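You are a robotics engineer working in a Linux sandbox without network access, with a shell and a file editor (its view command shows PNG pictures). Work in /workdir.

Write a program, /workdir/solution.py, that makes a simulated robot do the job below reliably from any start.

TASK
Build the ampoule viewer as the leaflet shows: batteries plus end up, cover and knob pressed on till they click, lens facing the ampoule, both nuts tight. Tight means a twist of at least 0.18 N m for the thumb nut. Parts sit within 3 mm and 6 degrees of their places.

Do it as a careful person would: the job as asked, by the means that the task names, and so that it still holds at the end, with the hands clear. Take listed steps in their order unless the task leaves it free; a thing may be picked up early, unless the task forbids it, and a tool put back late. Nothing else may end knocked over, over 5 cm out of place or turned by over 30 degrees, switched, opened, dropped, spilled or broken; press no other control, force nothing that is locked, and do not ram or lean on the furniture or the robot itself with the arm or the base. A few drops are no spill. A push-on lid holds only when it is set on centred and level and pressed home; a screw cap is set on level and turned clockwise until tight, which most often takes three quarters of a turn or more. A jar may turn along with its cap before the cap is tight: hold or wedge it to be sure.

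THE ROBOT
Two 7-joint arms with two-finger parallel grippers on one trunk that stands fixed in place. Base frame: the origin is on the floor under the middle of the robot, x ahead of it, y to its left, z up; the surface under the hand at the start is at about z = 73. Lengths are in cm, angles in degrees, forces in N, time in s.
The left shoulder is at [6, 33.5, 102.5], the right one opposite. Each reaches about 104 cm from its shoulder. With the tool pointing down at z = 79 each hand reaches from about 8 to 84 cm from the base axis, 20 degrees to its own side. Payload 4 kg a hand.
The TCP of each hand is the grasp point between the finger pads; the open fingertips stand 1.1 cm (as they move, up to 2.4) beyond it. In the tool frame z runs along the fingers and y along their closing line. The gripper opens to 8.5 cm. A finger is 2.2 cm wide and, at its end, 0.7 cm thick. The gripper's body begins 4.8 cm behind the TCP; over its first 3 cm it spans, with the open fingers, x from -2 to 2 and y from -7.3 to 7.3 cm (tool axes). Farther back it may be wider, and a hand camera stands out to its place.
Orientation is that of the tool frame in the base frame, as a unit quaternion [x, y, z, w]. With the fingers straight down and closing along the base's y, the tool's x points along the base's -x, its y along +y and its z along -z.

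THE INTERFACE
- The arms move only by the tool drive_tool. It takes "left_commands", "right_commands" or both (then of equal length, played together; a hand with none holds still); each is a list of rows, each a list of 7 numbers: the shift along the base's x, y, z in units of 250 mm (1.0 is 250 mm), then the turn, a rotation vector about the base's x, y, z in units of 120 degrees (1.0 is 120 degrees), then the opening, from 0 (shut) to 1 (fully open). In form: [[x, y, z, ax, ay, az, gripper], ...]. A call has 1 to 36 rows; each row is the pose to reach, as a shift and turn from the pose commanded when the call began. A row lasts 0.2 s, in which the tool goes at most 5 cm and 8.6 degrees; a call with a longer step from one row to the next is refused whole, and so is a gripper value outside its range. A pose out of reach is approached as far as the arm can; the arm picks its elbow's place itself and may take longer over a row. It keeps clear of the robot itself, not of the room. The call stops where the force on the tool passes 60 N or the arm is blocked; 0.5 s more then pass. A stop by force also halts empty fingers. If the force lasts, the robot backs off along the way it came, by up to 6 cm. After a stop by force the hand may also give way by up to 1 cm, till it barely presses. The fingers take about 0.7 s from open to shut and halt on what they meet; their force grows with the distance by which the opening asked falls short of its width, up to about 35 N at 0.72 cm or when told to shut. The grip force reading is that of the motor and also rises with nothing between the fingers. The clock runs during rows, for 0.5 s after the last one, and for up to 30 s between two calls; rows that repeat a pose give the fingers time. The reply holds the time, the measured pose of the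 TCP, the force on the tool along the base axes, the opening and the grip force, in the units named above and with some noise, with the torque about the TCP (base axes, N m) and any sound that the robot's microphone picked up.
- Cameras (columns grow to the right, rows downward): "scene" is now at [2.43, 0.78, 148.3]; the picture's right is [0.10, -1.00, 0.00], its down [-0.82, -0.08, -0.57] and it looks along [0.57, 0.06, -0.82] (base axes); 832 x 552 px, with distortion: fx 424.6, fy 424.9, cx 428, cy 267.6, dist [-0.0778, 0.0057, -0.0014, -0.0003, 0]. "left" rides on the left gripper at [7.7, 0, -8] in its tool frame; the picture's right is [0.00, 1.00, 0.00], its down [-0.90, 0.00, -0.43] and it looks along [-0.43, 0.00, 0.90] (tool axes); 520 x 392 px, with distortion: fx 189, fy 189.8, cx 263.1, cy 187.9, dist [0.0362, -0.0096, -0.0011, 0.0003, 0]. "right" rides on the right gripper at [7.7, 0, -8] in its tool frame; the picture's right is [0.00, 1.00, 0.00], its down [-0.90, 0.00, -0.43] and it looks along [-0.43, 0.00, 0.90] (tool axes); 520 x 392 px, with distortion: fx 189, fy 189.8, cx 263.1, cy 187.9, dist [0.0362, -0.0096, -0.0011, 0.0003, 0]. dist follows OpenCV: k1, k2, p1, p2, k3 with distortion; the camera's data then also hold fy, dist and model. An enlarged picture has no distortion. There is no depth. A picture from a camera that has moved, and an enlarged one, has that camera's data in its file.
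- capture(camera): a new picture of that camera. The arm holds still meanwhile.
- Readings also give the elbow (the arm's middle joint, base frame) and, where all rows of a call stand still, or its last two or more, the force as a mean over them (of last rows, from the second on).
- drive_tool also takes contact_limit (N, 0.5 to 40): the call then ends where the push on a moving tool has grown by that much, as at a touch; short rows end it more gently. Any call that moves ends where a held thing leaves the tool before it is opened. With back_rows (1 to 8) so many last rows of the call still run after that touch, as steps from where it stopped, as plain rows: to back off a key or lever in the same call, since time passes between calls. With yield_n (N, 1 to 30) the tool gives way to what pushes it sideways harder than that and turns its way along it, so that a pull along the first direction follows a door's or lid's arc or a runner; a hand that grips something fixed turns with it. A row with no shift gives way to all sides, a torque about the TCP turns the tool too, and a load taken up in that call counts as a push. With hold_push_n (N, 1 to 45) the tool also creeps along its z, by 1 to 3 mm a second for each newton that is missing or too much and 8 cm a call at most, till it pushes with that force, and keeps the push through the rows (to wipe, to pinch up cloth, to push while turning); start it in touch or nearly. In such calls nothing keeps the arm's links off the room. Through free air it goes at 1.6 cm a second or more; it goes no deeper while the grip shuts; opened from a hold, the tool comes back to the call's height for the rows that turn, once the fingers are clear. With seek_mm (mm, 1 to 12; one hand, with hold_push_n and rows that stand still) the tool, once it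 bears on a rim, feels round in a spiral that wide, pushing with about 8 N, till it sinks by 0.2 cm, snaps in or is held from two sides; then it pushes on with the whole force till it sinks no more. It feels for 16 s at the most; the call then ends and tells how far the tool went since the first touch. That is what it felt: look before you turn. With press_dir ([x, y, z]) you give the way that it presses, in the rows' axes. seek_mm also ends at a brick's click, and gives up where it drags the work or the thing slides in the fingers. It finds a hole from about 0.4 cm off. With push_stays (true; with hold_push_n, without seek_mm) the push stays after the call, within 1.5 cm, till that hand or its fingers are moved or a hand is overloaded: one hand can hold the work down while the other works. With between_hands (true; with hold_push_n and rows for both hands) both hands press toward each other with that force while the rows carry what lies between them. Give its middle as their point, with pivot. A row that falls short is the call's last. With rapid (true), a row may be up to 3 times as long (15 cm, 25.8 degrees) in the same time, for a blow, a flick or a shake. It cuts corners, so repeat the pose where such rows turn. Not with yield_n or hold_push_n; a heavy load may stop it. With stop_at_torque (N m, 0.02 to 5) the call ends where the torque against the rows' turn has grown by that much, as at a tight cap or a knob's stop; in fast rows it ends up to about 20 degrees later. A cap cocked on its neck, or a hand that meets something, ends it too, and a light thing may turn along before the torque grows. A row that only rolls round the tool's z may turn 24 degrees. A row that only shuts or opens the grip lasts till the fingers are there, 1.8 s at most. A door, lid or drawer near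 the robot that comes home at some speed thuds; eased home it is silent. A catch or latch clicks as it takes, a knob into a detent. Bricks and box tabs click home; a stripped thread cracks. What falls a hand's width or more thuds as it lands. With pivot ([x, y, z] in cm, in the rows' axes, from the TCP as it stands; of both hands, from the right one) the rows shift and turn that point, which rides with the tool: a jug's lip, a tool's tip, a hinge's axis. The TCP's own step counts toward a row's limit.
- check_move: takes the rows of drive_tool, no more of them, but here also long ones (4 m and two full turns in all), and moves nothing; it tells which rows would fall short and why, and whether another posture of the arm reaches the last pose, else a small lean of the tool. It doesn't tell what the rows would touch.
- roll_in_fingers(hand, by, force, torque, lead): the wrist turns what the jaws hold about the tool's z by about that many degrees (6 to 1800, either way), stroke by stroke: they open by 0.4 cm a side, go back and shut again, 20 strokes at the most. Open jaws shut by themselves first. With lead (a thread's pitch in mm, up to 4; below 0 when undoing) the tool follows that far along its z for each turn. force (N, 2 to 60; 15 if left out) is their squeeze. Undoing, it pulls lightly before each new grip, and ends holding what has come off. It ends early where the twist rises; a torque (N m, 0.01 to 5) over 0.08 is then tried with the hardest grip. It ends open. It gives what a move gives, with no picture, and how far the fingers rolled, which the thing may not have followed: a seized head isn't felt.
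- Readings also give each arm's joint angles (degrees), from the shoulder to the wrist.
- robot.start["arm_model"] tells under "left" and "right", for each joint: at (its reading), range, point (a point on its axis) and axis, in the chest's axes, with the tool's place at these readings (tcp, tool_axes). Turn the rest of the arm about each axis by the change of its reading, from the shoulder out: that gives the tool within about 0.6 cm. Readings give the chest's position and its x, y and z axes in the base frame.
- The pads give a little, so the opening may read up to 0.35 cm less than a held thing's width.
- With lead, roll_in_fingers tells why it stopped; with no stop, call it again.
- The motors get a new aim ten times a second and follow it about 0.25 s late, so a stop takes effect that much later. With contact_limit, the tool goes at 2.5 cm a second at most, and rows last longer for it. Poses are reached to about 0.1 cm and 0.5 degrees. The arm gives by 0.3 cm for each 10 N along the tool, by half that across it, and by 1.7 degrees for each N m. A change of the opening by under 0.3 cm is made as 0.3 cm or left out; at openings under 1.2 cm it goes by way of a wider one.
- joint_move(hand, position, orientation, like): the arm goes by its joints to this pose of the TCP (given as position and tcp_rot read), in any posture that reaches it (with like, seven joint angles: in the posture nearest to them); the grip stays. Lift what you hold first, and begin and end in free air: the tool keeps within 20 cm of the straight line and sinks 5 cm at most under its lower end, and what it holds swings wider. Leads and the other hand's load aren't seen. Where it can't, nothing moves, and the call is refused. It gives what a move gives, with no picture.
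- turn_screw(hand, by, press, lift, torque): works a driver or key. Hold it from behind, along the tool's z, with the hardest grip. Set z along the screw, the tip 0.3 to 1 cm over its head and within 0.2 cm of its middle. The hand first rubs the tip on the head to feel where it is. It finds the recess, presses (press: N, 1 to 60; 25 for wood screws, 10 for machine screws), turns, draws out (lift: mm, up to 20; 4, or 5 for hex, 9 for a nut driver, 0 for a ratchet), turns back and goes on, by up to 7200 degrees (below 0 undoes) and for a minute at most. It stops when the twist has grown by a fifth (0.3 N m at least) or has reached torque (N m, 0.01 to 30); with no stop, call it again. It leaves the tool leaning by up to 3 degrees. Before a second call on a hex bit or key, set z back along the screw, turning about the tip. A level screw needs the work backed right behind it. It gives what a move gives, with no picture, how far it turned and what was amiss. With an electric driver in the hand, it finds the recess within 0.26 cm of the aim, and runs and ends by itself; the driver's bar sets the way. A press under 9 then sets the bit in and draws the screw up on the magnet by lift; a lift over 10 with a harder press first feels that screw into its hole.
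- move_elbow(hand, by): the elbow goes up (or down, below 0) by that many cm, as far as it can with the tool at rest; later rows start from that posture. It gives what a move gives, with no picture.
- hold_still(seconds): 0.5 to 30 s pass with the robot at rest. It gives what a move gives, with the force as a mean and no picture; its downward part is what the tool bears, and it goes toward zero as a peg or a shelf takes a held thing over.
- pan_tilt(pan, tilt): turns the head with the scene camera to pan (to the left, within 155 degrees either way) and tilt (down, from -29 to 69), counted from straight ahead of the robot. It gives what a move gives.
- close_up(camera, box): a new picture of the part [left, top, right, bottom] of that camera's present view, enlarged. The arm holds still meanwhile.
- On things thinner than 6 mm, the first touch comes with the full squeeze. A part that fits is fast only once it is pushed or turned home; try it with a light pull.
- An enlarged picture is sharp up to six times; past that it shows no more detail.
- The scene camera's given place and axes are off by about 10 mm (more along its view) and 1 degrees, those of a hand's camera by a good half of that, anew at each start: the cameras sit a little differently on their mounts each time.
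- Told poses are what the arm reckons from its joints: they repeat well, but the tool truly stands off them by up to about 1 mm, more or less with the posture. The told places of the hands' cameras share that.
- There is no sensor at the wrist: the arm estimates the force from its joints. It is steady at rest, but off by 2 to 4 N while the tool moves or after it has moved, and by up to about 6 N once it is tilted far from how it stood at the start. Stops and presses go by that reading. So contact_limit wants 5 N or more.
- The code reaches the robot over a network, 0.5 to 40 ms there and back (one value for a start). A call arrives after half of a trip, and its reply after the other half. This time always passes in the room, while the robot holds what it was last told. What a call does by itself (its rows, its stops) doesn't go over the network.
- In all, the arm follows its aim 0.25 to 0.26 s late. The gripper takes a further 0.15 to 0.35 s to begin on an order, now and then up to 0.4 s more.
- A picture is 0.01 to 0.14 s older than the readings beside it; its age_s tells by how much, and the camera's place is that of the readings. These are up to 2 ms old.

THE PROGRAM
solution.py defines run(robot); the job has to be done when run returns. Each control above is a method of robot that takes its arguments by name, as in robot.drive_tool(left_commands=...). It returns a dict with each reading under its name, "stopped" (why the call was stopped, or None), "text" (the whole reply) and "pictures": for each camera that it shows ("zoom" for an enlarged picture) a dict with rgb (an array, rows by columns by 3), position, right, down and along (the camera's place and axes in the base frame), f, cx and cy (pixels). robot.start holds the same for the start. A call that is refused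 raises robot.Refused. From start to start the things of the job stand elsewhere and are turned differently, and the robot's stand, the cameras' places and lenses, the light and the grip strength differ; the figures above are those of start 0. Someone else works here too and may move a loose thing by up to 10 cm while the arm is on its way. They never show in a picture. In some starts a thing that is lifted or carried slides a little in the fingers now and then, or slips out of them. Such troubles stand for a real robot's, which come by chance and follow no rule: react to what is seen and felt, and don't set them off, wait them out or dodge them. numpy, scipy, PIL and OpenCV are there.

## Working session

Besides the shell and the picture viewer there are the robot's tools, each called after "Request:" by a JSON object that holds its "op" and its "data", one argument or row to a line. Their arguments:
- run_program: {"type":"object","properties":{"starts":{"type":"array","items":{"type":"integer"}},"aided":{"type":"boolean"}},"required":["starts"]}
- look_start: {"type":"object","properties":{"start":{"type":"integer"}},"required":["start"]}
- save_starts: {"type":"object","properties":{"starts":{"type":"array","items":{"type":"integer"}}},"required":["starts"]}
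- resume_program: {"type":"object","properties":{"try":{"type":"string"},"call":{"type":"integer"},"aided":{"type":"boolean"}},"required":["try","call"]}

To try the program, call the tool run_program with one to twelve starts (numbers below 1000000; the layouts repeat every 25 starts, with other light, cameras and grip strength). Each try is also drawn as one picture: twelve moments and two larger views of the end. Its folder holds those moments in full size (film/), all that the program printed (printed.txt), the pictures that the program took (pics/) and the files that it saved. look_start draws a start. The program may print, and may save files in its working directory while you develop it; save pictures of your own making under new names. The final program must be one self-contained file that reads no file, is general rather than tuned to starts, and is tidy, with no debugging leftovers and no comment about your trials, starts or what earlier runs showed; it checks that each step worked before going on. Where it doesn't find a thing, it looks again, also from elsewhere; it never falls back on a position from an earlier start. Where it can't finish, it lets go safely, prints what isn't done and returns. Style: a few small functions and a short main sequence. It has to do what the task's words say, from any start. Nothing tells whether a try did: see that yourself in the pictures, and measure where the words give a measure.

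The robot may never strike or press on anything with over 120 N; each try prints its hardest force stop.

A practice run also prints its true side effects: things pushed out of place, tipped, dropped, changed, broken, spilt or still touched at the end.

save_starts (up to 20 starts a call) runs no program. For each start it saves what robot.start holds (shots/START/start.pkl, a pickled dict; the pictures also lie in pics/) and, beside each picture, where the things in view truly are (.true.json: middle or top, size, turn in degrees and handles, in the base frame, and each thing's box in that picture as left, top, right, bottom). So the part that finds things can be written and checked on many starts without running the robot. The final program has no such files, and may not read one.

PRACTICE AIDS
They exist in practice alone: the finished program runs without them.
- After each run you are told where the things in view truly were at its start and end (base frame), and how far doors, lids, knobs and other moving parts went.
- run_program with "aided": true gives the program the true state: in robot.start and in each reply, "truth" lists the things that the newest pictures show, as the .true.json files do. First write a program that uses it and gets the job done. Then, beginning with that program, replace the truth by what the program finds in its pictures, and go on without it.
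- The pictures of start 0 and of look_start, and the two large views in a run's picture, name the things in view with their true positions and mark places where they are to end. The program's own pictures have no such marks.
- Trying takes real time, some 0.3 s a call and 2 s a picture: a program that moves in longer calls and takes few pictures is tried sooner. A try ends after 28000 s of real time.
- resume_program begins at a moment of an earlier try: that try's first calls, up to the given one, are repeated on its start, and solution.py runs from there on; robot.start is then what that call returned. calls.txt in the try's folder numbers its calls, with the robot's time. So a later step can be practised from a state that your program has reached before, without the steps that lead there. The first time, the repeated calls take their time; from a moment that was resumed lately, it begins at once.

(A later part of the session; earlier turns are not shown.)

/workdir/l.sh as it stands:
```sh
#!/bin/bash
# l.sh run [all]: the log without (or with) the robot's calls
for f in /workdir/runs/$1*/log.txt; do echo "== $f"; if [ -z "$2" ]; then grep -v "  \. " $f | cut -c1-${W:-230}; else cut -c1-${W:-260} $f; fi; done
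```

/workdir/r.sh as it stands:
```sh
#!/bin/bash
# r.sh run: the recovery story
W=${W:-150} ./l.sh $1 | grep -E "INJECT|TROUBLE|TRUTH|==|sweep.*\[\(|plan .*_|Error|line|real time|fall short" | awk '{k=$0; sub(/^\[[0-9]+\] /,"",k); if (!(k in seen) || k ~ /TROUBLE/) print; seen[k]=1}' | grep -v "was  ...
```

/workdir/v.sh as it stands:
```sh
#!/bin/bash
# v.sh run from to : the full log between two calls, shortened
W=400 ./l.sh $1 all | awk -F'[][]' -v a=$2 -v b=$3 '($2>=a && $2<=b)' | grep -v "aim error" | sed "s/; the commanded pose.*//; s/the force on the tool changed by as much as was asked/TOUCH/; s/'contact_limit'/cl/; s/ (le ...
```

```bash
cd /workdir; cat src/e_bench.py src/f_plan.py
```

```text
# ---------------------------------------------------------------- the bench and what is known of it

# The table top and the three leaflets that stand on it, seen from under the base.
FURNITURE = [box(200, 200, -1, 0), *[turned(box(1, width, 0, 26, x=23.4, y=y), pitch=15) for y, width in ((0, 48), (62, 40), (-62, 40))]]


class Bench:
    def __init__(self, robot):
        self.robot, self.arms = robot, [Arm(robot, 'left'), Arm(robot, 'right')]
        self.lens, self.fix, self.table = robot.start['pictures']['scene'], np.eye(4), None
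        self.base, self.fitted, self.loose, self.disproved, self.racks = None, [], [], [], []
        self.strayed, self.faults, self.stale = set(), [], True

    def obstacles(self, but=None):
        away = [but] + [arm.thing for arm in self.arms]
        return solids(thing for thing in [self.base, *self.fitted, *self.loose] if thing not in away) + self.racks

    def places(self, x, y, radius, gap):
        """Places on the table or the plate, before the leaflets."""
        places = grid(radius, gap) + [x, y, TABLE]
        places[distance(self.base.shape[0], places + [0, 0, 0.8]) < -0.5, 2] = PLATE
        local = apply(inv(self.base.pose), places)
        return places[(local[:, 0] < 18.5) | (np.abs(local[:, 1]) > 24)]

    def searches(self, name, view, places):
        """Each way in which a thing may rest, with a view and the places to try. A part that has strayed may also
        lie on a low, flat thing."""
        if name not in self.strayed:
            return [(view, KINDS[name], places)]
        flats = [p for p in self.obstacles() if not p.round and p.half[:2].min() > 1.5 and p.at[2, 3] + p.half[2] < PLATE + 1]
        tops = [(places * [1, 1, 0] + [0, 0, p.at[2, 3] + p.half[2]], p) for p in flats if p.colour != 'plate']
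        raised = np.vstack([places, *(points[distance(piece, points) < 0.1] for points, piece in tops)])
        return [(view, kind, places if kind.stand else raised) for kind in [KINDS[name], *STRAYS] if kind.name == name]

    def tiles(self):
        """The table round the base, patch by patch: the corners of the room above it, and its places."""
        middles = [self.base.place[:2] + (x, y) for x in (11, -19) for y in (0, -32, 32)]
        return [(corners([box(34, 36, TABLE, TABLE + 8, x=x, y=y)]), self.places(x, y, 17, 0.5)) for x, y in middles]

    def make_way(self, arm=None):
        for other in self.arms:
            if other is not arm:
                other.park()

    def overview(self):
        self.make_way()
        self.lens = self.robot.capture(camera='scene')['pictures']['scene']
        self.table = table_colour(self.lens)
        return View(self.lens, self.fix, self.table)

    def close_view(self, points):
        return View(zoom(self.robot, 'scene', View(self.lens, self.fix).pose, self.lens, points), self.fix, self.table)

    def find_base(self):
        view = self.overview()
        found = [thing for y in (-15, 20) for thing in search(view, KINDS['base'], grid(18, 0.75) + [58, y, TABLE], most=1)]
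        self.base = max(found, key=lambda thing: thing.rating, default=None)
        LOG('base', [(SHOW(t.pose), round(float(t.rating), 2)) for t in found])  #DBG
        if not found or self.base.rating < 0.4:
            raise Trouble('the base is not to be seen')

    def calibrate(self):
        """Find how each camera sits on its mount, from its views of the base."""
        scene = self.close_view(corners(self.base.shape, 2))
        depths = [frame(*k * (self.base.place - scene.eye)) @ self.base.pose for k in np.linspace(-0.06, 0.045, 8)]
        fits = [fit([scene], BASE, snap(scene, BASE, T, 1.5, (-2, -1, 0, 1, 2), 0.15), [1, 1, 1, 1.5, 1.5, 2], 0.3) for T in depths]
        seen = scene.back @ max(fits, key=lambda T: agreement([scene], placed(BASE, T)))
        LOG('scene fits', [round(float(agreement([scene], placed(BASE, T))), 2) for T in fits])  #DBG
        for arm in self.arms:
            views = []
            self.make_way(arm)
            for yaw, y in ((15, 8), (15, -6), (100, -6), (185, 8)):
                arm.travel(arm.leaned(self.base.pose @ frame(-3, y * arm.side, 21, yaw * arm.side) @ tool(2, 0, 0)))
                views.append(arm.look(corners(self.base.shape[:1], 1.5)))
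            arm.fix, arm.base = mount_of(views, self.base.pose)
            self.base.pose = arm.base
            LOG('calib', arm.name, SHOW(arm.fix), SHOW(arm.base), [round(float(agreement([v], self.base.shape)), 2) for v in views])  #DBG
            if agreement(views, self.base.shape) < 0.5:
                raise Trouble(f'the {arm.name} hand does not see the base clearly')
        scene.mount(inv(scene.told) @ self.base.pose @ inv(seen))
        fit([scene], BASE, self.base.pose, np.zeros(6), 0.1, fix_spreads=[1, 1, 1.5, 1, 1, 1])
        self.fix = inv(scene.told) @ scene.pose
        LOG('scene fix', SHOW(self.fix))  #DBG

    def survey(self):
        """Find the loose things anew from the head; those that it cannot see now are remembered."""
        view, (x, y, _) = self.overview(), self.base.place
        wide = [(view, self.places(x + 5, y + k, 25, 0.75)) for k in (-30, 0, 30)]
        close = [(self.close_view(room), places) for room, places in self.tiles()]
        known, patches = [self.base, *self.fitted], {'bar': wide, 'vial': close + wide}
        found = discover([job for name in KINDS for patch in patches.get(name, close) for job in self.searches(name, *patch)],
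                         known, self.disproved)
        unseen = [thing for thing in self.loose if not any(map(thing.overlaps, found))]
        self.loose, self.stale = [], False
        for thing in sorted(found + unseen, key=lambda thing: -thing.rating * (0.6 if thing in unseen else 1)):
            if sum(other.name == thing.name for other in known + self.loose) < thing.kind.count:
                self.loose.append(thing)
        LOG('survey', '; '.join('%s%s %.1f,%.1f,%.1f %d r%d' % (t.name, '?' * (t in unseen) + '_' * bool(t.kind.righted), *t.place, yaw_of(t.pose), 100 * t.rating) for t in self.loose))  #DBG

    def sweep(self, name):
        """Look for a thing with the hands' cameras, from two sides, beginning where it was last missed."""
        missed = [self.base, *(thing for thing in self.disproved if thing.name == name)][-1]
        for room, places in sorted(self.tiles(), key=lambda tile: norm(tile[0].mean(0) - missed.place)):
            x, y, _ = room.mean(0)
            arm = self.arms[int(y < 0)]
            self.make_way(arm)
            for yaw in (35, 200):
                arm.travel(arm.leaned(tool(min(x, TURNING), y, 103, yaw * arm.side) @ frame(x=6)))
                view = arm.look(room)
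                found = discover(self.searches(name, view, places), [self.base, *self.fitted, *self.loose], self.disproved)
                LOG('sweep', name, x, y, [(SHOW(t.pose), round(float(t.rating), 2)) for t in found])  #DBG
                self.loose += [thing for thing in found if thing.rating > CLEAR]
                if self.named(name):
                    return

    def named(self, name):
        return [thing for thing in self.loose if thing.name == name]

    def find(self, name):
        if not self.named(name):
            self.strayed.add(name)
            self.survey()
        if not self.named(name):
            self.sweep(name)
        if not self.named(name):
            self.disproved = []
            raise Trouble(f'no {name} is to be seen')
        return self.named(name)

    def disprove(self, thing):
        self.loose.remove(thing)
        self.disproved.append(thing)


def mount_of(views, base):
    """The correction of a hand camera's mount and the base's frame, from views of the base from several sides."""
    base = frame(*base[:2, 3], PLATE, yaw_of(base))
    seen = [view.back @ fit([view], BASE, snap(view, BASE, base, 4, (-3, -1, 1, 3)), [1, 1, 0.7, 1, 1, 2], 0.8) for view in views]

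    def misses(x):
        each = [step_of(inv(base @ frame(*x[6:8], 0, x[8])) @ view.told @ nudge(x[:6]) @ T) for view, T in zip(views, seen)]
        return np.r_[np.ravel(np.array(each) * [1, 1, 1, 15, 15, 15]), x[:6] * [0.05, 0.05, 0.05, 3, 3, 3]]

    x = least_squares(misses, np.zeros(9), loss='soft_l1', f_scale=0.1).x
    for view in views:
        view.mount(nudge(x[:6]))
    base = fit(views, BASE, base @ frame(*x[6:8], 0, x[8]), [1, 1, 0.02, 0.1, 0.1, 2], 0.3, fix_spreads=[0.5] * 3 + [0.6] * 3)
    return inv(views[0].told) @ views[0].pose, base


# ---------------------------------------------------------------- choosing a hold

# The tool's turn about the part; the width between the pads; the pads' height on it; how far the tips go past that.
GRIPS = {
    'post': [(0, 1.98, 9.9, 1.3), (90, 2.38, 9.9, 1.3)],
    'black panel': [(0, 0.3, 9.4, 1.3)],
    'white panel': [(0, 0.3, 9.4, 1.3)],
    'battery': [(0, 2.58, 4.2, 0.6)],
    'cover': [(0, 4.18, 1.7, 1.0)],
    'knob': [(0, 2.16, 1.2, 0.6)],
    'cup': [(0, 3.18, 1.9, 0.9)],
    'stalk': [(0, 1.2, 3.0, 0.9)],
    'ampoule': [(0, 1.6, 3.1, 0.8)],
    'lens': [(0, 1.0, 5.6, 1.0), (90, 4.95, 4.02, 0.9)],
    'bar': [(0, 5.0, 0.95, 0.65), (180, 5.0, 0.95, 0.65)],
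    'nut': [(0, 2.52, 0.95, 0.6)],
}
HOVER = 6.0     # above the grip, where the hand looks at a part before it takes it
PLAY = 1.5      # how much wider than a part the fingers open
LEANS = (0, 10, -10, 20, -20, 30, -30)
STEEP = (-55, -65)      # the leans from which a quarter turn sets a fallen part up

Hold = namedtuple('Hold', 'cost thing arm grasp width pick put')


def grasps(kind, leans):
    for yaw, width, height, depth in GRIPS[kind.name]:
        for lean in leans:
            back = tip_length(width) - depth + 1.1 * np.tan(np.radians(abs(lean)))
            yield abs(lean) / 8, width, frame(z=height) @ tool(0, 0, 0, yaw, lean) @ frame(z=-back)


def fallen_grasps(kind, leans):
    """Across a fallen part, the fingers' lowest corner clear of the ground both now and once it is set up.
    A short one may also be held end to end while it only changes its place."""
    piece, footprint = bulk(kind.shape), kind.shape[0]
    across = max(corners(kind.shape)[:, 0].min() + 1.45, 0), np.ptp(corners([piece])[:, 1])
    ends = footprint.at[0, 3], 2 * footprint.half[0]
    sides = [(0, *across), (180, *across), (90, *ends), (270, *ends)]
    for yaw, x, width in sides[:1 if leans is STEEP else 4 if ends[1] < 5.5 and kind.period else 2]:
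        for lean in leans:
            corner = frame(x, 0, max(piece.at[2, 3] - 1.1, 0.2)) @ tool(0, 0, 0, yaw, lean)
            yield abs(lean) / 8 + yaw % 180 / 30, width, corner @ frame(-1.1 * np.sign(lean), 0, -tip_length(width))


def stance(arm, poses, grasp, opening, rise, obstacles):
    """The cost and the part's frame for the best of some poses in which an arm can hold a part."""
    best = np.inf, None
    for pose in poses:
        T, high = pose @ grasp, frame(z=rise) @ pose @ grasp
        if arm.reaches(T) and arm.reaches(high):
            gaps = clearances(apply(T, hand_points(opening)), obstacles)
            unseen = hidden(obstacles, (high @ MOUNT)[:3, 3], pose[:3, 3] + grid(0.6, 0.6) + [0, 0, rise / 2], 0).mean()
            cost = 2 * (np.maximum(1.5 - gaps, 0) ** 2).sum() + 3 * unseen + abs(arm.twist(T) - 100) / 300
            if gaps.min() > 0.12 and cost < best[0]:
                best = cost, pose
    return best


def plan(bench, thing, goals, rise, leans):
    """The best hold by which an arm can take a thing and lower it, from a height, to one of some goals."""
    obstacles = bench.obstacles(but=thing) + placed(FURNITURE, bench.base.pose @ frame(z=TABLE - PLATE))
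    best = Hold(np.inf, *[None] * 6)
    for cost, width, grasp in (fallen_grasps if thing.kind.righted else grasps)(thing.kind, leans):
        for arm in bench.arms:
            if cost < best.cost:
                taking, pick = stance(arm, alike(thing.kind, thing.pose), grasp, width + PLAY, HOVER, obstacles + thing.stand)
                if cost + taking < best.cost:
                    putting, put = stance(arm, goals, grasp, width + 1, rise, obstacles)
                    best = min(best, Hold(cost + taking + putting, thing, arm, grasp, width, pick, put), key=lambda hold: hold.cost)
    return best if best.arm else None


def free_spots(bench, body):
    """Places on the bare table before the base that have room round the points of a body, the best first."""
    view, middle = bench.overview(), bench.base.place - [20, 0, PLATE - TABLE]
    spots = grid(10, 2) * [1, 2.5, 1] + middle
    empty = colour_score(view, grid(3, 1), np.full(49, 'table'), spots)
    room = np.min([distance(piece, spots[:, None] + body).min(1) for piece in bench.obstacles()], 0)
    merit = np.minimum(room, 7) * empty - 0.08 * norm(spots - middle)
    return [spots[k] for k in np.argsort(-merit)[:16] if room[k] > 1]


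def plan_righting(bench, thing, spot):
    hold = plan(bench, thing, [frame(*spot, turn) @ thing.kind.righted[1] for turn in range(0, 360, 15)], 4.5, STEEP)
    return hold if hold and hold.arm.can_carry(hold.pick @ hold.grasp, hold.put @ hold.grasp) else None


def plan_aside(bench, thing):
    """A hold that brings a thing to a free spot, turned as in its seat. A fallen one is tipped back there, or else
    first laid crosswise."""
    yaw = next(yaw_of(step.seat) for step in STEPS if step.name == thing.name)
    turns = range(0, 180, 45) if thing.kind.righted else [yaw]
    body = np.vstack([skin(bulk(placed(thing.kind.shape, frame(yaw=turn))), 3) for turn in turns])
    for spot in free_spots(bench, body):
        if not thing.kind.righted:
            hold = plan(bench, thing, alike(thing.kind, frame(*spot, yaw)), 4.5, LEANS)
        elif not (hold := plan_righting(bench, thing, spot)):
            crosswise = [frame(*spot, turn) for turn in (90, -90) if plan_righting(bench, Thing(thing.kind, frame(*spot, turn)), spot)]
            hold = plan(bench, thing, [T for pose in crosswise for T in alike(thing.kind, pose)], 4.5, LEANS)
        if hold:
            return hold
    return None
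```

```bash
cd /workdir; cat src/g_job.py
```

```text
# ---------------------------------------------------------------- taking a part

HIGH = 10.0     # above this height the hand has room to look from the side


def settle(view, thing, others):
    """Fit a thing closely to a hand's view, leaning as its stand allows or, fallen, with one end propped up; and rate it."""
    kind, start, options = thing.kind, frame(*thing.place, yaw_of(thing.pose)), []
    propped = bool(kind.righted and kind.period and kind.shape[0].half[0] > 2)
    spreads = [0.2, 0.2, 0.03 + 0.1 * propped, kind.sway, 2 * propped, 3 * bool(kind.period)]
    for lean in {0, kind.sway, -kind.sway}:
        thing.pose = fit([view], kind.shape, start @ frame(roll=lean), spreads, 0.3, others + placed(kind.stand, start), prior=start)
        options.append((rate(view, thing, others), thing.pose))
    thing.rating, thing.pose = max(options, key=lambda option: option[0])
    return thing


def inspect(bench, arm, thing):
    """Find a thing again from close by, and measure it."""
    others, places = bench.obstacles(but=thing), bench.places(*thing.place[:2], 2.5, 0.2)
    view = arm.look(corners(placed(thing.kind.shape, thing.pose), 2))
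    found = [option for job in bench.searches(thing.name, view, places) for option in search(*job, others, 3, 0.15)]
    options = [settle(view, option, others) for option in (Thing(thing.kind, thing.pose), *found)]
    best = max(options, key=lambda option: option.rating + 0.03 * (option is options[0]))
    LOG('inspect', thing.name, SHOW(thing.pose), '->', SHOW(best.pose), best.rating, '[' + ' '.join('%d:%.2f' % ([k.shape is o.kind.shape for k in [KINDS[thing.name]] + [s for s in STRAYS if s.name == thing.name]].index(True), o.rating) for o in options) + ']')  #DBG
    KEEP(view, best.shape, 'inspect ' + thing.name)  #DBG
    if best.rating < PLAIN * best.kind.odds:
        bench.disprove(thing)
        raise Trouble(f'the {thing.name} is not where it was seen')
    thing.kind, thing.pose, thing.rating = best.kind, best.pose, best.rating


def approach(bench, hold):
    """Bring the hand over a thing and look; the hold as it fits what is seen, or none if the thing rests otherwise."""
    arm, thing, shape = hold.arm, hold.thing, hold.thing.kind.shape
    LOG('plan', thing.name + '_' * bool(thing.kind.righted), arm.name, 'cost', hold.cost, 'w', hold.width, SHOW(hold.pick @ hold.grasp), SHOW(hold.put @ hold.grasp))  #DBG
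    bench.make_way(arm)
    arm.asked = min(hold.width + PLAY, FULL_OPENING)
    arm.travel(arm.aside(frame(z=HOVER) @ hold.pick @ hold.grasp, 4 * (corners(thing.shape)[:, 2].max() > TABLE + HIGH)))
    inspect(bench, arm, thing)
    pick = min(alike(thing.kind, thing.pose, 1), key=lambda T: norm(step_of(inv(T) @ hold.pick)[3:]))
    change = step_of(inv(hold.pick) @ pick)
    return hold._replace(pick=pick) if thing.kind.shape is shape and norm(change[:3]) < 0.9 and norm(change[3:]) < 0.35 else None


def measure_hold(bench, arm, jarred=False, standing=False):
    """See where the held part sits between the pads: it may have slid down, or turned where it met something."""
    level = frame(*arm.pose[:3, 3], yaw_of(arm.pose))
    shape, others = placed(arm.load, inv(level) @ arm.pose), bench.obstacles()
    seen, _ = outline(placed(shape, level), (arm.pose @ MOUNT)[:3, 3], 0.5, placed(hand_shape(arm.opening, False), arm.pose))
    view = arm.look(np.vstack([seen - [0.8, 0.8, 2], seen + 0.8]))
    level = frame(*arm.pose[:3, 3], yaw_of(arm.pose))
    slides = [level @ frame(z=-0.08 * k) for k in ([0] if standing else range(-8, 32))]
    scores = [match(view, placed(shape, T), others) + 0.05 * np.allclose(T, level) for T in slides]
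    size = np.ptp(corners(shape), axis=0).max()
    spreads = ([0.1, 0.03, 0.02, 0.5, 0.2, 0.5] if standing else
               [0.08, 0.03, 0.15, 0.5, size / 3, 0.5] if jarred else [0.03, 0.03, 0.06, 0.5, 0.2, 0.5])
    starts, pads = [slides[np.argmax(scores)]], frame(z=1 - tip_length(arm.opening))
    if jarred and not arm.thing.kind.period and size > 3.5:
        starts += [level @ pads @ frame(pitch=pitch) @ inv(pads) for pitch in range(-24, 25, 6)]
    T = max((fit([view], shape, start, spreads, 0.6 if jarred else 0.25, others) for start in starts),
            key=lambda T: match(view, placed(shape, T), others))
    LOG('hold', arm.thing.name, 'J' * jarred + 'S' * standing, SHOW(inv(level) @ T), round(max(scores), 2), round(match(view, placed(shape, T), others), 2), 'SLID' * int(abs((T - level)[2, 3]) > 0.15))  #DBG
    KEEP(view, placed(shape, T), 'hold ' + arm.thing.name)  #DBG
    arm.carry(arm.thing, inv(arm.pose) @ T @ inv(level) @ arm.pose @ arm.held)


def seize(bench, hold):
    """Lower the open fingers round a thing and shut them on it."""
    arm, thing, T = hold.arm, hold.thing, hold.pick @ hold.grasp
    arm.width = hold.width
    arm.go(frame(z=HOVER - 1) @ T, frame(z=3.5) @ T)
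    arm.feel(T)
    if arm.short_of(T) < 0.35:
        arm.grip(max(hold.width - (0.4 if thing.name == 'ampoule' else 0.9), 0))
    LOG('gripped', thing.name, round(arm.opening - hold.width, 2), arm.reply[arm.name + '_finger_force'], SHOW(inv(arm.pose) @ T))  #DBG
    if abs(arm.opening - hold.width) > min(0.3, hold.width / 2):
        if thing.rating < CLEAR or thing.kind.righted:
            bench.disprove(thing)
        raise Trouble(f'the fingers did not get round the {thing.name}')
    arm.carry(thing, nudge(step_of(inv(arm.pose) @ T) * [1, 0, 1, 0, 1, 0]) @ inv(hold.grasp))


def take(bench, hold):
    arm, thing = hold.arm, hold.thing
    seize(bench, hold)
    bench.racks += thing.stand
    measure_hold(bench, arm, standing=True)
    thing.pose = arm.pose @ arm.held
    arm.go(frame(z=3) @ arm.pose, pace=1)


def release(arm):
    arm.thing = None
    arm.grip(max(arm.opening, arm.width) + 1)
    arm.go(frame(z=4.5) @ arm.pose, pace=1.5)


# ---------------------------------------------------------------- setting it down

SEATED = 0.22       # a part that rests higher than this has not gone home

# Where a part is tried next if it does not go in as aimed.
PROBES = [frame(x, y, 0, yaw) for x, y, yaw in (
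    (0, 0, 0), (0, 0, 0), (0, 0.1, 0), (0, -0.1, 0), (0.1, 0, 0), (-0.1, 0, 0), (0, 0, 0.8), (0, 0, -0.8),
    (0.15, 0.15, 0), (-0.15, -0.15, 0), (0.15, -0.15, 0), (-0.15, 0.15, 0))]


def sight(bench, arm, step, goal):
    """From above the goal on the base: the frame of the seat as the hand's camera sees it."""
    seat, high = arm.base @ goal, goal[2, 3] + step.entry > HIGH
    arm.travel(arm.aside(frame(z=step.entry + (3 if high else 4.5)) @ seat @ inv(arm.held), 4.5 * high))
    measure_hold(bench, arm)
    sites = apply(inv(goal), [goal[:3, 3] + [0, y, step.entry] for y in step.sites])
    built = placed([piece for thing in [bench.base, *bench.fitted] for piece in thing.shape], inv(bench.base.pose @ goal))
    near = sorted(built, key=lambda piece: norm(piece.at[:3, 3] - sites).min())
    hosts = [piece._replace(drawn=piece.drawn and distance(piece, sites).min() < 2.5) for piece in near]
    views = [arm.look(apply(seat, site + grid(2.5, 5))) for site in sites]
    seen = fit(views, hosts, seat, [0.15, 0.15, 0.03, 0.03, 0.03, 0.3], 0.3, placed(arm.load, arm.pose))
    LOG('seat', step.name, SHOW(inv(seat) @ seen), [round(float(agreement([v], placed(hosts, seen), placed(arm.load, arm.pose))), 2) for v in views])  #DBG
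    for k, v in enumerate(views): KEEP(v, placed(hosts + [p._replace(drawn=False) for p in placed(arm.load, inv(seen) @ arm.pose)], seen), f'seat {step.name}', k)  #DBG
    return seen


def lower(bench, arm, seat, entry):
    """Let the held part down, slowly where it may touch; tells whether it came to rest on its seat, else lifts it again."""
    def gap():
        return (arm.pose @ arm.held - seat)[2, 3]

    # A panel is seen edge-on, so that a slide in the fingers does not show.
    slack = 2.5 if 'panel' in arm.thing.name and entry > HIGH else SEATED
    arm.go(frame(z=entry + 2.2) @ seat @ inv(arm.held), pace=0.7)
    if not any(arm.feel(frame(z=entry + height) @ seat @ inv(arm.held), 8, 0.3) for height in (1.0, 0.35)):
        LOG('  aim error', SHOW(inv(seat) @ arm.pose @ arm.held))  #DBG
        for level, pace in ((entry - 0.6, 0.15), (1.0, 0.5), (-0.7, 0.15)):
            if level < gap() and arm.feel(frame(z=level - gap()) @ arm.pose, 8, pace):
                break
    if gap() > slack:
        LOG('  stuck at', SHOW(inv(seat) @ arm.pose @ arm.held))  #DBG
        measure_hold(bench, arm, jarred=True)
    if SEATED < gap() < 0.7 * entry:
        arm.feel(frame(z=-0.7 - gap()) @ arm.pose, 12, 0.15)
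    LOG('stopped', arm.thing.name, SHOW(inv(seat) @ arm.pose @ arm.held))  #DBG
    if gap() < slack:
        return True
    arm.go(frame(z=entry + 2.2 - gap()) @ arm.pose, pace=1)
    return False


def set_down(bench, arm, pose):
    """Let the held thing go at a pose on the table or in its rack."""
    thing, entry = arm.thing, 0.5 + 3 * bool(arm.thing.stand)
    arm.travel(frame(z=entry + 3) @ pose @ inv(arm.held))
    for probe in PROBES:
        measure_hold(bench, arm)
        if lower(bench, arm, pose @ probe, entry):
            break
    else:
        arm.feel(frame(z=-entry - 3) @ arm.pose)
    release(arm)
    thing.pose = pose


def set_aside(bench, hold):
    thing = hold.thing
    bench.strayed.add(thing.name)
    thing.kind = bare(thing.kind)
    set_down(bench, hold.arm, hold.put)
    if tilt_of(hold.put) > 45:
        thing.kind, thing.pose = thing.kind.righted[0], hold.put @ inv(thing.kind.righted[1])


# ---------------------------------------------------------------- the job

THREAD = 0.6        # how far a nut runs down its rod
TIGHT = 0.18        # N m


def stands_at(bench, arm, thing, goal):
    """Look whether a part stands at its goal on the base, if need be from a second place."""
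    seat, shape = arm.base @ goal, thing.kind.shape
    others = placed(solids([bench.base, *bench.fitted]), arm.base @ inv(bench.base.pose))
    for _ in range(2):
        view = arm.look(corners(placed(shape, seat), 1))
        T = fit([view], shape, seat, [0.08, 0.08, 0.08, 0.5, 0.5, 2 * bool(thing.kind.period)], 0.3, others)
        LOG('SEATED', thing.name, SHOW(inv(seat) @ T), 'rate', match(view, placed(shape, T), others))  #DBG
        KEEP(view, placed(shape, T), 'seated ' + thing.name)  #DBG
        if match(view, placed(shape, T), others) > PLAIN:
            return True
        arm.go(arm.above(frame(z=3) @ arm.pose))
    return False


def insert(bench, hold, step, goal):
    """Bring the held part home. If it slips out and drops into its place, take hold of it there."""
    arm, thing = hold.arm, hold.thing
    try:
        for probe in PROBES:
            seat = sight(bench, arm, step, goal) @ probe
            arm.clicked = False
            if lower(bench, arm, seat, step.entry):
                return
        raise Trouble(f'the {step.name} does not go home')
    except Slip:
        release(arm)
        if not stands_at(bench, arm, thing, goal):
            raise
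        seize(bench, hold._replace(pick=arm.base @ goal))


def press(arm):
    """Push down harder and harder till it clicks."""
    for force in (16, 26, 36):
        if not arm.clicked:
            arm.feel(frame(z=-2.2) @ arm.pose, force, 0.12)
            LOG('pressed', force, arm.clicked, arm.pose[2, 3])  #DBG


def snap_on(arm):
    """Press the held part on, in the grip and failing that with the shut fingertips; tells whether it clicked."""
    top = arm.pose @ arm.held @ frame(z=corners(arm.thing.kind.shape)[:, 2].max())
    press(arm)
    release(arm)
    if not arm.clicked:
        arm.grip(0)
        arm.go(frame(*top[:3, 3] + [0, 0, 0.8] - apply(arm.pose, [0, 0, tip_length(0)])) @ arm.pose, pace=1)
        press(arm)
        arm.go(frame(z=3) @ arm.pose)
    return arm.clicked


def twist(arm, by, force, torque):
    """Roll the held nut clockwise; tells whether the torque was reached."""
    return 'torque' in (arm.read(arm.robot.roll_in_fingers(hand=arm.name, by=by, force=force, torque=torque, lead=1.0))['stopped'] or '')


def tighten(arm):
    """Run the held nut down its rod; tells whether it then withstands the hardest grip's twist."""
    for _ in range(4):
        any(twist(arm, 1800, 15, 1.55 * TIGHT) for _ in range(4))
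        if tight := twist(arm, 90, 60, 1.2 * TIGHT):
            break
    release(arm)
    return tight


# A part's frame on the base; how far above that it is clear of what takes it; where along the rods the two meet;
# how it is made fast.
Step = namedtuple('Step', 'name seat entry sites fasten', defaults=[(0,), None])
STEPS = [
    Step('post', frame(0, -PITCH, -0.4, 90), 13.8),
    Step('post', frame(0, 0, -0.4, 90), 12.7),
    Step('post', frame(0, PITCH, -0.4, 90), 13.8),
    Step('black panel', frame(0, PITCH / 2, 0, 90), 10.8, (-PITCH / 2, PITCH / 2)),
    Step('white panel', frame(0, -PITCH / 2, 0, 90), 10.8, (-PITCH / 2, PITCH / 2)),
    Step('battery', frame(-9, 10.3, 0.2), 3.4),
    Step('battery', frame(-9, 7.3, 0.2), 3.4),
    Step('knob', frame(-9, -9.5, 0.3), 1.0, fasten=snap_on),
    Step('cover', frame(-9, 8.8, 2.95, 90), 2.3, fasten=snap_on),
    Step('stalk', frame(-9.8, 0, 0), 1.15),
    Step('cup', frame(-5.2, 0, 0.04), 0.56),
    Step('ampoule', frame(-5.2, 0, 1.1), 1.7),
    Step('lens', frame(-9.8, 0, 2.8, 90), 1.2),
    Step('bar', frame(-0.7, 0, 10.8, -90), 2.6, (-PITCH, PITCH)),
    Step('nut', frame(0, PITCH, 13.0), 0.4, fasten=tighten),
    Step('nut', frame(0, -PITCH, 13.0), 0.4, fasten=tighten),
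]


def fit_in(bench, hold, step):
    """Bring the held part home, make it fast and see that it stands there."""
    arm, thing, goal = hold.arm, hold.thing, inv(bench.base.pose) @ hold.put
    insert(bench, hold, step, goal)
    if step.fasten is None:
        release(arm)
    elif not step.fasten(arm):
        bench.faults.append(f'the {step.name} is in its place, but may not be fast')
    goal = goal @ frame(z=-THREAD * (step.name == 'nut'))
    if not stands_at(bench, arm, thing, goal):
        raise Slip(thing)
    thing.kind, thing.pose = bare(thing.kind), bench.base.pose @ goal
    bench.loose.remove(thing)
    bench.fitted.append(thing)
    bench.stale = step.name == 'white panel'      # the last of the tall things that may have hidden others


def next_hold(bench, step):
    """The hold for the next move, and whether it is the step itself. Before that come whatever lies on the plate, a part
    that no one hand can bring to its seat as it rests, and its neighbours if no hand gets at it."""
    seat, leans = bench.base.pose @ step.seat, (0,) if step.name == 'nut' else LEANS
    things = sorted(bench.find(step.name), key=lambda thing: -thing.rating)
    movable = [thing for thing in bench.loose if thing.name in GRIPS and 'panel' not in thing.name and thing.rating > CLEAR]
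    for thing in movable:
        if thing.place[2] > PLATE - 0.3 and (hold := plan_aside(bench, thing)):
            return hold, False
    holds = [plan(bench, thing, alike(thing.kind, seat), step.entry + 3, leans) for thing in things if not thing.kind.righted]
    if any(holds):
        return min(filter(None, holds), key=lambda hold: hold.cost + 30 * max(0.55 - hold.thing.rating, 0)), True
    near = sorted((norm(thing.place - things[0].place), k, thing) for k, thing in enumerate(movable) if thing not in things)
    for thing in things * ('panel' not in step.name) + [thing for gap, _, thing in near if gap < 14]:
        if hold := plan_aside(bench, thing):
            return hold, False
    bench.disprove(min((thing for thing in bench.loose if norm(thing.place - things[0].place) < 8), key=lambda thing: thing.rating))
    raise Trouble(f'no hand can take the {step.name}')


def install(bench, step):
    if bench.stale:
        bench.survey()
    for _ in range(10):
        hold, last = next_hold(bench, step)
        if hold := approach(bench, hold):
            take(bench, hold)
            if last:
                return fit_in(bench, hold, step)
            set_aside(bench, hold)
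    raise Trouble(f'the {step.name} does not get to its place')


def let_go(bench):
    """After a mishap: put back what a hand still holds, and take the hands away."""
    bench.stale = True
    for arm in bench.arms:
        arm.short_of(tool(26, 70 * arm.side, 104)) > 5 and bench.robot.capture(camera=arm.name)  #DBG
        with suppress(Trouble, bench.robot.Refused):
            if arm.thing:
                set_down(bench, arm, arm.thing.pose)
        with suppress(Trouble, bench.robot.Refused):
            if arm.thing or arm.asked < arm.opening - 0.12:
                release(arm)
        with suppress(Trouble, bench.robot.Refused):
            arm.park()


def persist(bench, job, *details):
    """Do a job, beginning it anew after a mishap; tells whether it got done."""
    for _ in range(12):
        try:
            job(bench, *details)
            return True
        except (Trouble, bench.robot.Refused) as trouble:
            print(f'Trouble: {trouble}.')
            LOG('TROUBLE', trouble)  #DBG
            if isinstance(trouble, Slip):
                bench.strayed.add(trouble.name)
            let_go(bench)
    return False


def run(robot):
    bench, steps = Bench(robot), list(STEPS)
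    if persist(bench, Bench.find_base) and persist(bench, Bench.calibrate):
        while steps and persist(bench, install, steps[0]):
            steps.pop(0)
    let_go(bench)
    undone = bench.faults + [f'the {step.name} is not fitted' for step in steps]
    print('Not done: ' + '; '.join(undone) + '.' if undone else 'The viewer is built.')
    bench.overview()  #DBG
    bench.close_view(corners(bench.base.shape, 2))  #DBG
```

```bash
cd /workdir; ./r.sh 023_start101 | head -90
```

```text
== 023_start101/log.txt
[57] DROP post (59.7 34.4 92.1 | 109.2 -30.7 -19.4)
[61] TRUTH [([62.6, 24.0, 74.5], 90, 3.0), ([58.9, 22.4, 79.4], 0, -65.0)]
[87] == DONE post
[89] ! post is not where it was seen
[92] TRUTH [([62.6, 24.0, 74.5], 90, 4.0)]
[101] check left (28.8 -11.0 75.4 | -90.0 -55.0) (27.4 -12.0 79.9 | 165.0 35.0) left hand would fall short: row 34 (row 34: the arm 
[105] check right (28.8 16.2 75.4 | 90.0 -55.0) (27.5 16.8 79.9 | -150.0 35.0) right hand would fall short: row 35 (row 35: the arm
[107] check right (28.8 16.2 75.4 | 90.0 -55.0) (27.5 16.8 79.9 | -150.0 35.0) right hand would fall short: row 35 (row 35: the ar
[109] check left (28.8 -16.0 75.4 | -90.0 -55.0) (27.5 -16.6 79.9 | 150.0 35.0) left hand would fall short: row 34 (row 34: the arm
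[117] check right (28.8 11.2 75.4 | 90.0 -55.0) (27.4 12.2 79.9 | -165.0 35.0) right hand would fall short: row 34 (row 34: the arm 
[119] check right (28.8 11.2 75.4 | 90.0 -55.0) (27.4 12.2 79.9 | -165.0 35.0) right hand would fall short: row 34 (row 34: the arm
[121] check left (28.8 -21.0 75.4 | -90.0 -55.0) (27.8 -21.3 79.9 | 135.0 35.0) left hand would fall short: row 36 (row 36: the arm
[125] check right (30.8 16.2 75.4 | 90.0 -55.0) (29.5 16.8 79.9 | -150.0 35.0) right hand would fall short: row 36 (row 36: the arm
[127] check right (30.8 16.2 75.4 | 90.0 -55.0) (29.5 16.8 79.9 | -150.0 35.0) right hand would fall short: row 36 (row 36: the ar
[129] check left (30.8 -16.0 75.4 | -90.0 -55.0) (29.5 -16.6 79.9 | 150.0 35.0) left hand would fall short: row 35 (row 35: the arm
[141] TROUBLE no hand can take the post
[151] check left (28.8 -11.0 75.4 | -90.0 -55.0) (27.6 -12.0 79.9 | 165.0 35.0) left hand would fall short: row 34 (row 34: the arm 
[155] check right (28.8 16.2 75.4 | 90.0 -55.0) (27.7 16.9 79.9 | -150.0 35.0) right hand would fall short: row 35 (row 35: the arm
[157] check right (28.8 16.2 75.4 | 90.0 -55.0) (27.7 16.9 79.9 | -150.0 35.0) right hand would fall short: row 35 (row 35: the ar
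[159] check left (28.8 -16.0 75.4 | -90.0 -55.0) (27.7 -16.7 79.9 | 150.0 35.0) left hand would fall short: row 34 (row 34: the arm 
[163] check right (28.8 11.2 75.4 | 90.0 -55.0) (27.6 12.2 79.9 | -165.0 35.0) right hand would fall short: row 34 (row 34: the arm
[165] check right (28.8 11.2 75.4 | 90.0 -55.0) (27.6 12.2 79.9 | -165.0 35.0) right hand would fall short: row 34 (row 34: the ar
[171] check left (28.8 -21.0 75.4 | -90.0 -55.0) (27.9 -21.5 79.9 | 135.0 35.0) left hand would fall short: row 36 (row 36: the arm 
[175] check right (30.8 16.2 75.4 | 90.0 -55.0) (29.7 16.9 79.9 | -150.0 35.0) right hand would fall short: row 36 (row 36: the arm
[177] check right (30.8 16.2 75.4 | 90.0 -55.0) (29.7 16.9 79.9 | -150.0 35.0) right hand would fall short: row 36 (row 36: the ar
[183] check left (30.8 -16.0 75.4 | -90.0 -55.0) (29.7 -16.7 79.9 | 150.0 35.0) left hand would fall short: row 35 (row 35: the arm 
[191] TROUBLE no hand can take the post
[245] ! fingers did not get round the bar
[248] TRUTH [([62.6, 24.0, 74.5], 90, 5.0)]
[301] ! fingers did not get round the bar
[304] TRUTH [([62.6, 23.9, 74.5], 90, 5.0)]
[377] check right (28.8 16.2 75.4 | 90.0 -55.0) (27.5 16.8 79.9 | -150.0 35.0) right hand would fall short: row 34 (row 34: the arm
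[379] check right (28.8 16.2 75.4 | 90.0 -55.0) (27.5 16.8 79.9 | -150.0 35.0) right hand would fall short: row 34 (row 34: the ar
[393] check right (30.8 16.2 75.4 | 90.0 -55.0) (29.5 16.8 79.9 | -150.0 35.0) right hand would fall short: row 35 (row 35: the arm
[395] check right (30.8 16.2 75.4 | 90.0 -55.0) (29.5 16.8 79.9 | -150.0 35.0) right hand would fall short: row 35 (row 35: the ar
[409] check right (28.8 21.2 75.4 | 90.0 -55.0) (27.8 21.5 79.9 | -135.0 35.0) right hand would fall short: row 36 (row 36: the arm
[411] check right (28.8 21.2 75.4 | 90.0 -55.0) (27.8 21.5 79.9 | -135.0 35.0) right hand would fall short: row 36 (row 36: the ar
[413] check right (32.8 16.2 75.4 | 90.0 -55.0) (31.5 16.8 79.9 | -150.0 35.0) right hand would fall short: row 36 (row 36: the arm
[415] check right (32.8 16.2 75.4 | 90.0 -55.0) (31.5 16.8 79.9 | -150.0 35.0) right hand would fall short: row 36 (row 36: the ar
[469] TROUBLE no hand can take the post
[515] ! fingers did not get round the bar
[518] TRUTH [([62.5, 23.9, 74.2], 90, -167.0)]
[614] TROUBLE no hand can take the post
[615] == FAILED post
[700] DROP battery (31.3 23.5 86.3 | -32.7 -14.5 20.4)
[704] TRUTH [([34.7, 38.5, 74.3], 90, 162.0)]
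[714] plan battery_ right  (34.6 38.1 75.4 | 72.1 -55.0) (34.0 21.7 76.0 | -135.0 35.0)
[753] == DONE battery
[763] DROP knob (51.9 -21.7 83.9 | -88.4 6.9 27.8)
[767] TRUTH [([55.6, -22.9, 73.9], 180, 75.0)]
[777] plan knob_ right  (54.6 -24.6 75.2 | 60.0 -65.0) (37.6 21.8 76.1 | -150.0 25.0)
[799] plan knob_ right  (39.4 22.9 75.6 | 30.0 0.0) (28.8 23.2 75.6 | 90.0 0.0)
[819] plan knob_ left  (28.8 24.9 75.2 | -90.0 -65.0) (38.2 21.5 76.3 | -120.0 25.0)
[855] == DONE knob
[886] DROP stalk (64.3 -15.9 84.2 | -86.7 23.0 14.3)
[890] TRUTH [([73.3, -10.0, 73.6], 90, 128.0)]
[902] plan stalk_ right  (72.8 -9.9 75.4 | 132.1 -0.0) (36.8 2.5 75.4 | 180.0 0.0)
[923] plan stalk_ right  (36.8 1.2 75.5 | 90.0 -55.0) (33.5 21.2 76.4 | -135.0 35.0)
[932] ! right arm was held up on its way
[944] TRUTH [([36.9, 2.5, 73.6], 90, -179.0)]
[956] plan stalk_ left  (64.8 14.3 75.6 | 15.5 -0.0) (36.8 2.5 75.6 | -90.0 0.0)
[1012] TROUBLE no hand can take the stalk
[1025] plan stalk_ left  (64.8 14.3 75.6 | 15.5 -0.0) (36.8 2.5 75.6 | -90.0 0.0)
[1081] TROUBLE no hand can take the stalk
[1142] TROUBLE no hand can take the stalk
[1156] plan stalk_ right  (36.8 1.3 75.5 | 90.6 -55.0) (33.5 21.2 76.4 | -135.0 35.0)
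[1165] ! right arm was held up on its way
[1177] TRUTH [([36.8, 2.4, 73.6], 90, -179.0)]
[1190] plan stalk_ right  (36.8 1.2 75.5 | 89.1 -55.0) (33.5 21.2 76.4 | -135.0 35.0)
[1199] ! right arm was held up on its way
[1211] TRUTH [([36.7, 2.4, 73.6], 90, -179.0)]
[1224] plan stalk_ right  (36.6 1.2 75.5 | 91.4 -55.0) (33.5 21.2 76.4 | -135.0 35.0)
[1233] ! right arm was held up on its way
[1245] TRUTH [([36.7, 2.5, 73.6], 90, -179.0)]
[1245] == FAILED stalk
[1280] DROP ampoule (39.3 -32.5 84.3 | -138.2 -22.1 15.1)
[1284] TRUTH [([39.0, -37.2, 73.7], 91, -6.0)]
[1294] plan ampoule_ right  (38.8 -36.6 75.2 | 77.7 -65.0) (35.6 3.3 76.2 | 150.0 25.0)
[1386] ! ampoule is not where it was seen
[1389] TRUTH [([31.3, 1.4, 73.8], 90, 77.0)]
[1398] check right (28.8 16.0 75.5 | 90.0 -55.0) (27.4 16.7 75.8 | -150.0 35.0) right hand would fall short: row 35 (row 35: the a
[1400] check right (30.8 16.0 75.5 | 90.0 -55.0) (29.4 16.7 75.8 | -150.0 35.0) right hand would fall short: row 35 (row 35: the a
[1405] plan ampoule_ left  (33.4 0.8 75.6 | 164.2 0.0) (38.8 22.3 75.6 | -90.0 0.0)
[1425] plan ampoule_ right  (38.8 21.0 75.5 | 90.0 -55.0) (35.4 3.4 75.8 | 150.0 35.0)
[1487] == DONE ampoule
[1647] DROP nut (37.8 2.7 86.8 | -48.5 -19.0 19.8)
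[1652] TRUTH [([55.2, -13.7, 74.3], 90, -148.0)]
[1662] plan nut_ right  (55.2 -15.7 75.2 | 75.0 -65.0) (35.4 3.4 76.1 | 150.0 25.0)
[1668] plan nut_ right  (56.5 -15.7 75.2 | 121.8 -65.0) (38.0 3.0 76.1 | 150.0 25.0)
```

```bash
cd /workdir; cat hook.py; cat m.py
```

```text
import time as _time, pickle as _pickle, traceback as _tb
np.set_printoptions(precision=3, suppress=True, linewidth=200)
_N = [0]
def LOG(*a):
    with open('log.txt', 'a') as f:
        print(f'[{_N[0]}]', *[round(float(x), 3) if isinstance(x, (float, np.floating)) else x for x in a], file=f)
def SHOW(T):
    e = Rotation.from_matrix(T[:3, :3]).as_euler('ZYX', degrees=True)
    return '(%.2f %.2f %.2f | %.1f %.1f %.1f)' % (*T[:3, 3], *e)
_K = [0]
def KEEP(view, shape, text, k=''):
    im = np.ascontiguousarray(view.rgb.astype(np.uint8)[:, :, ::-1])
    P, D = outline(shape, view.eye, 7 / view.scale(shape[0].at[:3, 3]), view.blockers)
    for u in view.project(P):
        if abs(u).max() < 5000: cv2.circle(im, tuple(np.round(u * 16).astype(int).tolist()), 10, (255, 0, 255), -1, cv2.LINE_AA, 4)
    cv2.putText(im, f'{_N[0]} {text}', (3, 16), 0, .6, (0, 0, 255), 2, cv2.LINE_AA)
    cv2.imwrite(f'k{_N[0]:03d}{k}_{text.replace(" ", "_")}.jpg', im)
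    _pickle.dump(dict(told=view.told, pose=view.pose, f=view.f, centre=view.centre, rgb=view.rgb.astype(np.uint8), table=view.table, blockers=[tuple(p) for p in view.blockers], shape=[tuple(p) for p in shape]), open(f'k{_N[0]:03d}{k}.pkl', 'wb'))
class _Spy:
    def __init__(s, r): s._r = r; s.start = r.start; s.Refused = r.Refused; s.truth = r.start.get('truth')
    def __getattr__(s, n):
        def f(**k):
            t = _time.time(); r = getattr(s._r, n)(**k); _N[0] += 1
            if 'truth' in r: s.truth = r['truth']
            if n not in ('close_up', 'capture'):
                h = k.get('hand') or ('left' if 'left_commands' in k else 'right')
                rows = k.get(h + '_commands')
                std = ('time_s', 'left', 'right', 'chest', 'head')
                extra = ' / '.join(l for l in r.get('text', '').split('\n') if not l.startswith(std))
                LOG('  .', n[:5], h[0], {a: b for a, b in k.items() if 'commands' not in a and a != 'hand'} or '', f'{len(rows)}r' if rows else '', 't', r.get('time_s'), r.get(h + '_position'), 'F', r.get(h + '_wrist_force'), 'w', r.get(h + '_width'), r.get(h + '_finger_force'), 'j7', r.get(h + '_joint angles', [0])[-1], extra)
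            return r
        return f
_run = run
def run(robot):
    t = _time.time()
    try:
        _run(_Spy(robot))
    except Exception:
        LOG(_tb.format_exc()[-700:])
    finally:
        LOG('real time', _time.time() - t, 'cpu', _time.process_time())
import sys,glob,cv2,numpy as np,os
# usage: m.py cols scale run:pattern ...   montage of kept overlays (kNNN) or pictures (pNNN)
cols=int(sys.argv[1]);sc=float(sys.argv[2]);fs=[]
for a in sys.argv[3:]:
    r,ps=a.split(':');d=glob.glob('/workdir/runs/'+r)[0]
    for p in ps.split(','):
        fs+=sorted(glob.glob(f'{d}/pics/{p[1:]}*.png') if p[0]=='p' else glob.glob(f'{d}/film/{p[1:]}*') if p[0]=='f' else glob.glob(f'{d}/{p}*.jpg'))
ims=[cv2.resize(cv2.imread(f),(int(520*sc),int(392*sc)),interpolation=cv2.INTER_AREA) for f in fs];h,w=ims[0].shape[:2]
M=np.zeros((h*((len(ims)+cols-1)//cols),w*cols,3),np.uint8)
for k,i in enumerate(ims): M[k//cols*h:k//cols*h+h,k%cols*w:k%cols*w+w]=i
if os.path.exists('/workdir/m1.png'): os.remove('/workdir/m1.png')
cv2.imwrite('/workdir/m1.png',M);print([f.split('/')[-1] for f in fs])
```

```bash
cd /workdir; W=330 ./l.sh 023_start101 | grep check | sed 's/.*would/would/' | cut -c1-200 | sed 's/[0-9.]\+/N/g' | sort | uniq -c | sort -rn | head; W=330 ./l.sh 023_start101 | grep check | grep -v short | head -8;  ./v.sh 023_start101 920 935
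```

```text
    114 would meet the robot's body; short by N cm and N degrees; another posture of the arm reaches the last pose)
     74 [N] check left (N N N | -N -N N) (N N N | -N N -N) every row is in reach
     20 [N] check left (N N N | -N -N N) (N N N | -N N N) every row is in reach
     16 [N] check right (N N N | N -N -N) (N N N | N N N) every row is in reach
     15 [N] check right (N N N | N -N N) (N N N | N N N) every row is in reach
      8 [N] check left (N -N N | -N -N N) (N -N N | -N N -N) every row is in reach
      7 [N] check left (N N N | -N -N -N) (N N N | -N N -N) every row is in reach
      6 [N] check left (N -N N | -N -N N) (N -N N | N N -N) every row is in reach
      4 [N] check right (N -N N | N -N N) (N -N N | N N N) every row is in reach
      4 [N] check right (N -N N | N -N -N) (N -N N | N N N) every row is in reach
[113] check right (38.87 11.25 75.48 | 90.0 -55.0 180.0) (37.38 12.59 79.94 | 180.0 35.0 180.0) every row is in reach
[115] check right (38.87 11.25 75.48 | 90.0 -55.0 -180.0) (37.38 12.59 79.94 | 180.0 35.0 180.0) every row is in reach
[133] check left (28.87 28.93 75.48 | -90.0 -55.0 180.0) (28.48 26.15 79.94 | -105.0 35.0 -180.0) every row is in reach
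[135] check left (28.87 28.93 75.48 | -90.0 -55.0 180.0) (28.48 26.15 79.94 | -105.0 35.0 -180.0) every row is in reach
[137] check left (46.87 28.93 75.48 | -90.0 -55.0 180.0) (46.12 26.29 79.94 | -120.0 35.0 180.0) every row is in reach
[139] check left (46.87 28.93 75.48 | -90.0 -55.0 180.0) (46.12 26.29 79.94 | -120.0 35.0 180.0) every row is in reach
[167] check right (38.87 11.23 75.49 | 90.0 -55.0 180.0) (37.57 12.59 79.96 | 180.0 35.0 180.0) every row is in reach
[169] check right (38.87 11.23 75.49 | 90.0 -55.0 -180.0) (37.57 12.59 79.96 | 180.0 35.0 180.0) every row is in reach
[920]  r  28r t 1405.3 [25.95, -70.16, 103.97] F [1.3, -0.2, -0.6] w 5.0 0.1 j7 132.2 
[922]   . check r  36r t None None F None w None None j7 0 every row is in reach
[922] check right (36.87 1.21 75.50 | 90.0 -55.0 180.0) (33.52 21.24 76.42 | -135.0 35.0 -180.0) every row is in reach
[923]   . check r  36r t None None F None w None None j7 0 every row is in reach
[923] plan stalk_ right cost 11.392 w 1.2 (36.87 1.21 75.50 | 90.0 -55.0 180.0) (33.52 21.24 76.42 | -135.0 35.0 -180.0)
[924]  r  27r t 1412.4 [36.77, 1.22, 81.64] F [-0.5, -1.4, -0.5] w 2.73 0.1 j7 175.2 
[925] inspect stalk (36.87 2.59 73.00 | -90.0 0.0 0.0) -> (37.04 2.44 73.03 | 90.1 -0.0 0.0) 0.451 [1:0.35 0:0.34 0:0.00 0:0.00 1:0.45 1:0.19 1:0.00]
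[926]  r  4r t 1415.5 [36.96, 1.04, 79.07] F [-0.8, -0.6, 0.0] w 2.67 0.0 j7 175.3 
[927]  r {cl: 8} 7r t 1417.4 [36.92, 1.01, 75.62] F [0.3, -0.5, -0.3] w 2.73 0.0 j7 175.4 
[928]  r  4r t 1419.3 [36.9, 1.01, 75.59] F [-0.9, -0.1, -0.3] w 1.16 25.9 j7 175.4 
[928] gripped stalk -0.04 25.9 (0.01 0.05 0.04 | -0.0 0.0 -0.0)
[929] hold stalk S (0.03 0.03 0.01 | 0.0 0.0 0.3) 0.67 0.79 
[930]  r  5r t 1421.0 [36.93, 1.03, 78.58] F [-0.1, 1.0, -0.7] w 1.16 26.0 j7 172.6 
[931]  r  36r t 1426.0 [35.08, 11.74, 94.01] F [0.3, -1.3, 0.2] w 1.16 26.2 j7 175.6 
[932]  r  9r t 1426.7 [34.96, 12.53, 93.25] F [0.3, -0.5, -0.7] w 1.16 25.6 j7 175.3 
[932] TROUBLE the right arm was held up on its way
[934]  r  23r t 1431.9 [36.96, 0.99, 79.11] F [-0.5, -0.1, -0.7] w 1.16 26.1 j7 165.7 
[935] hold stalk  (0.00 0.01 0.02 | 0.0 0.0 0.1) 0.66 0.64 
```

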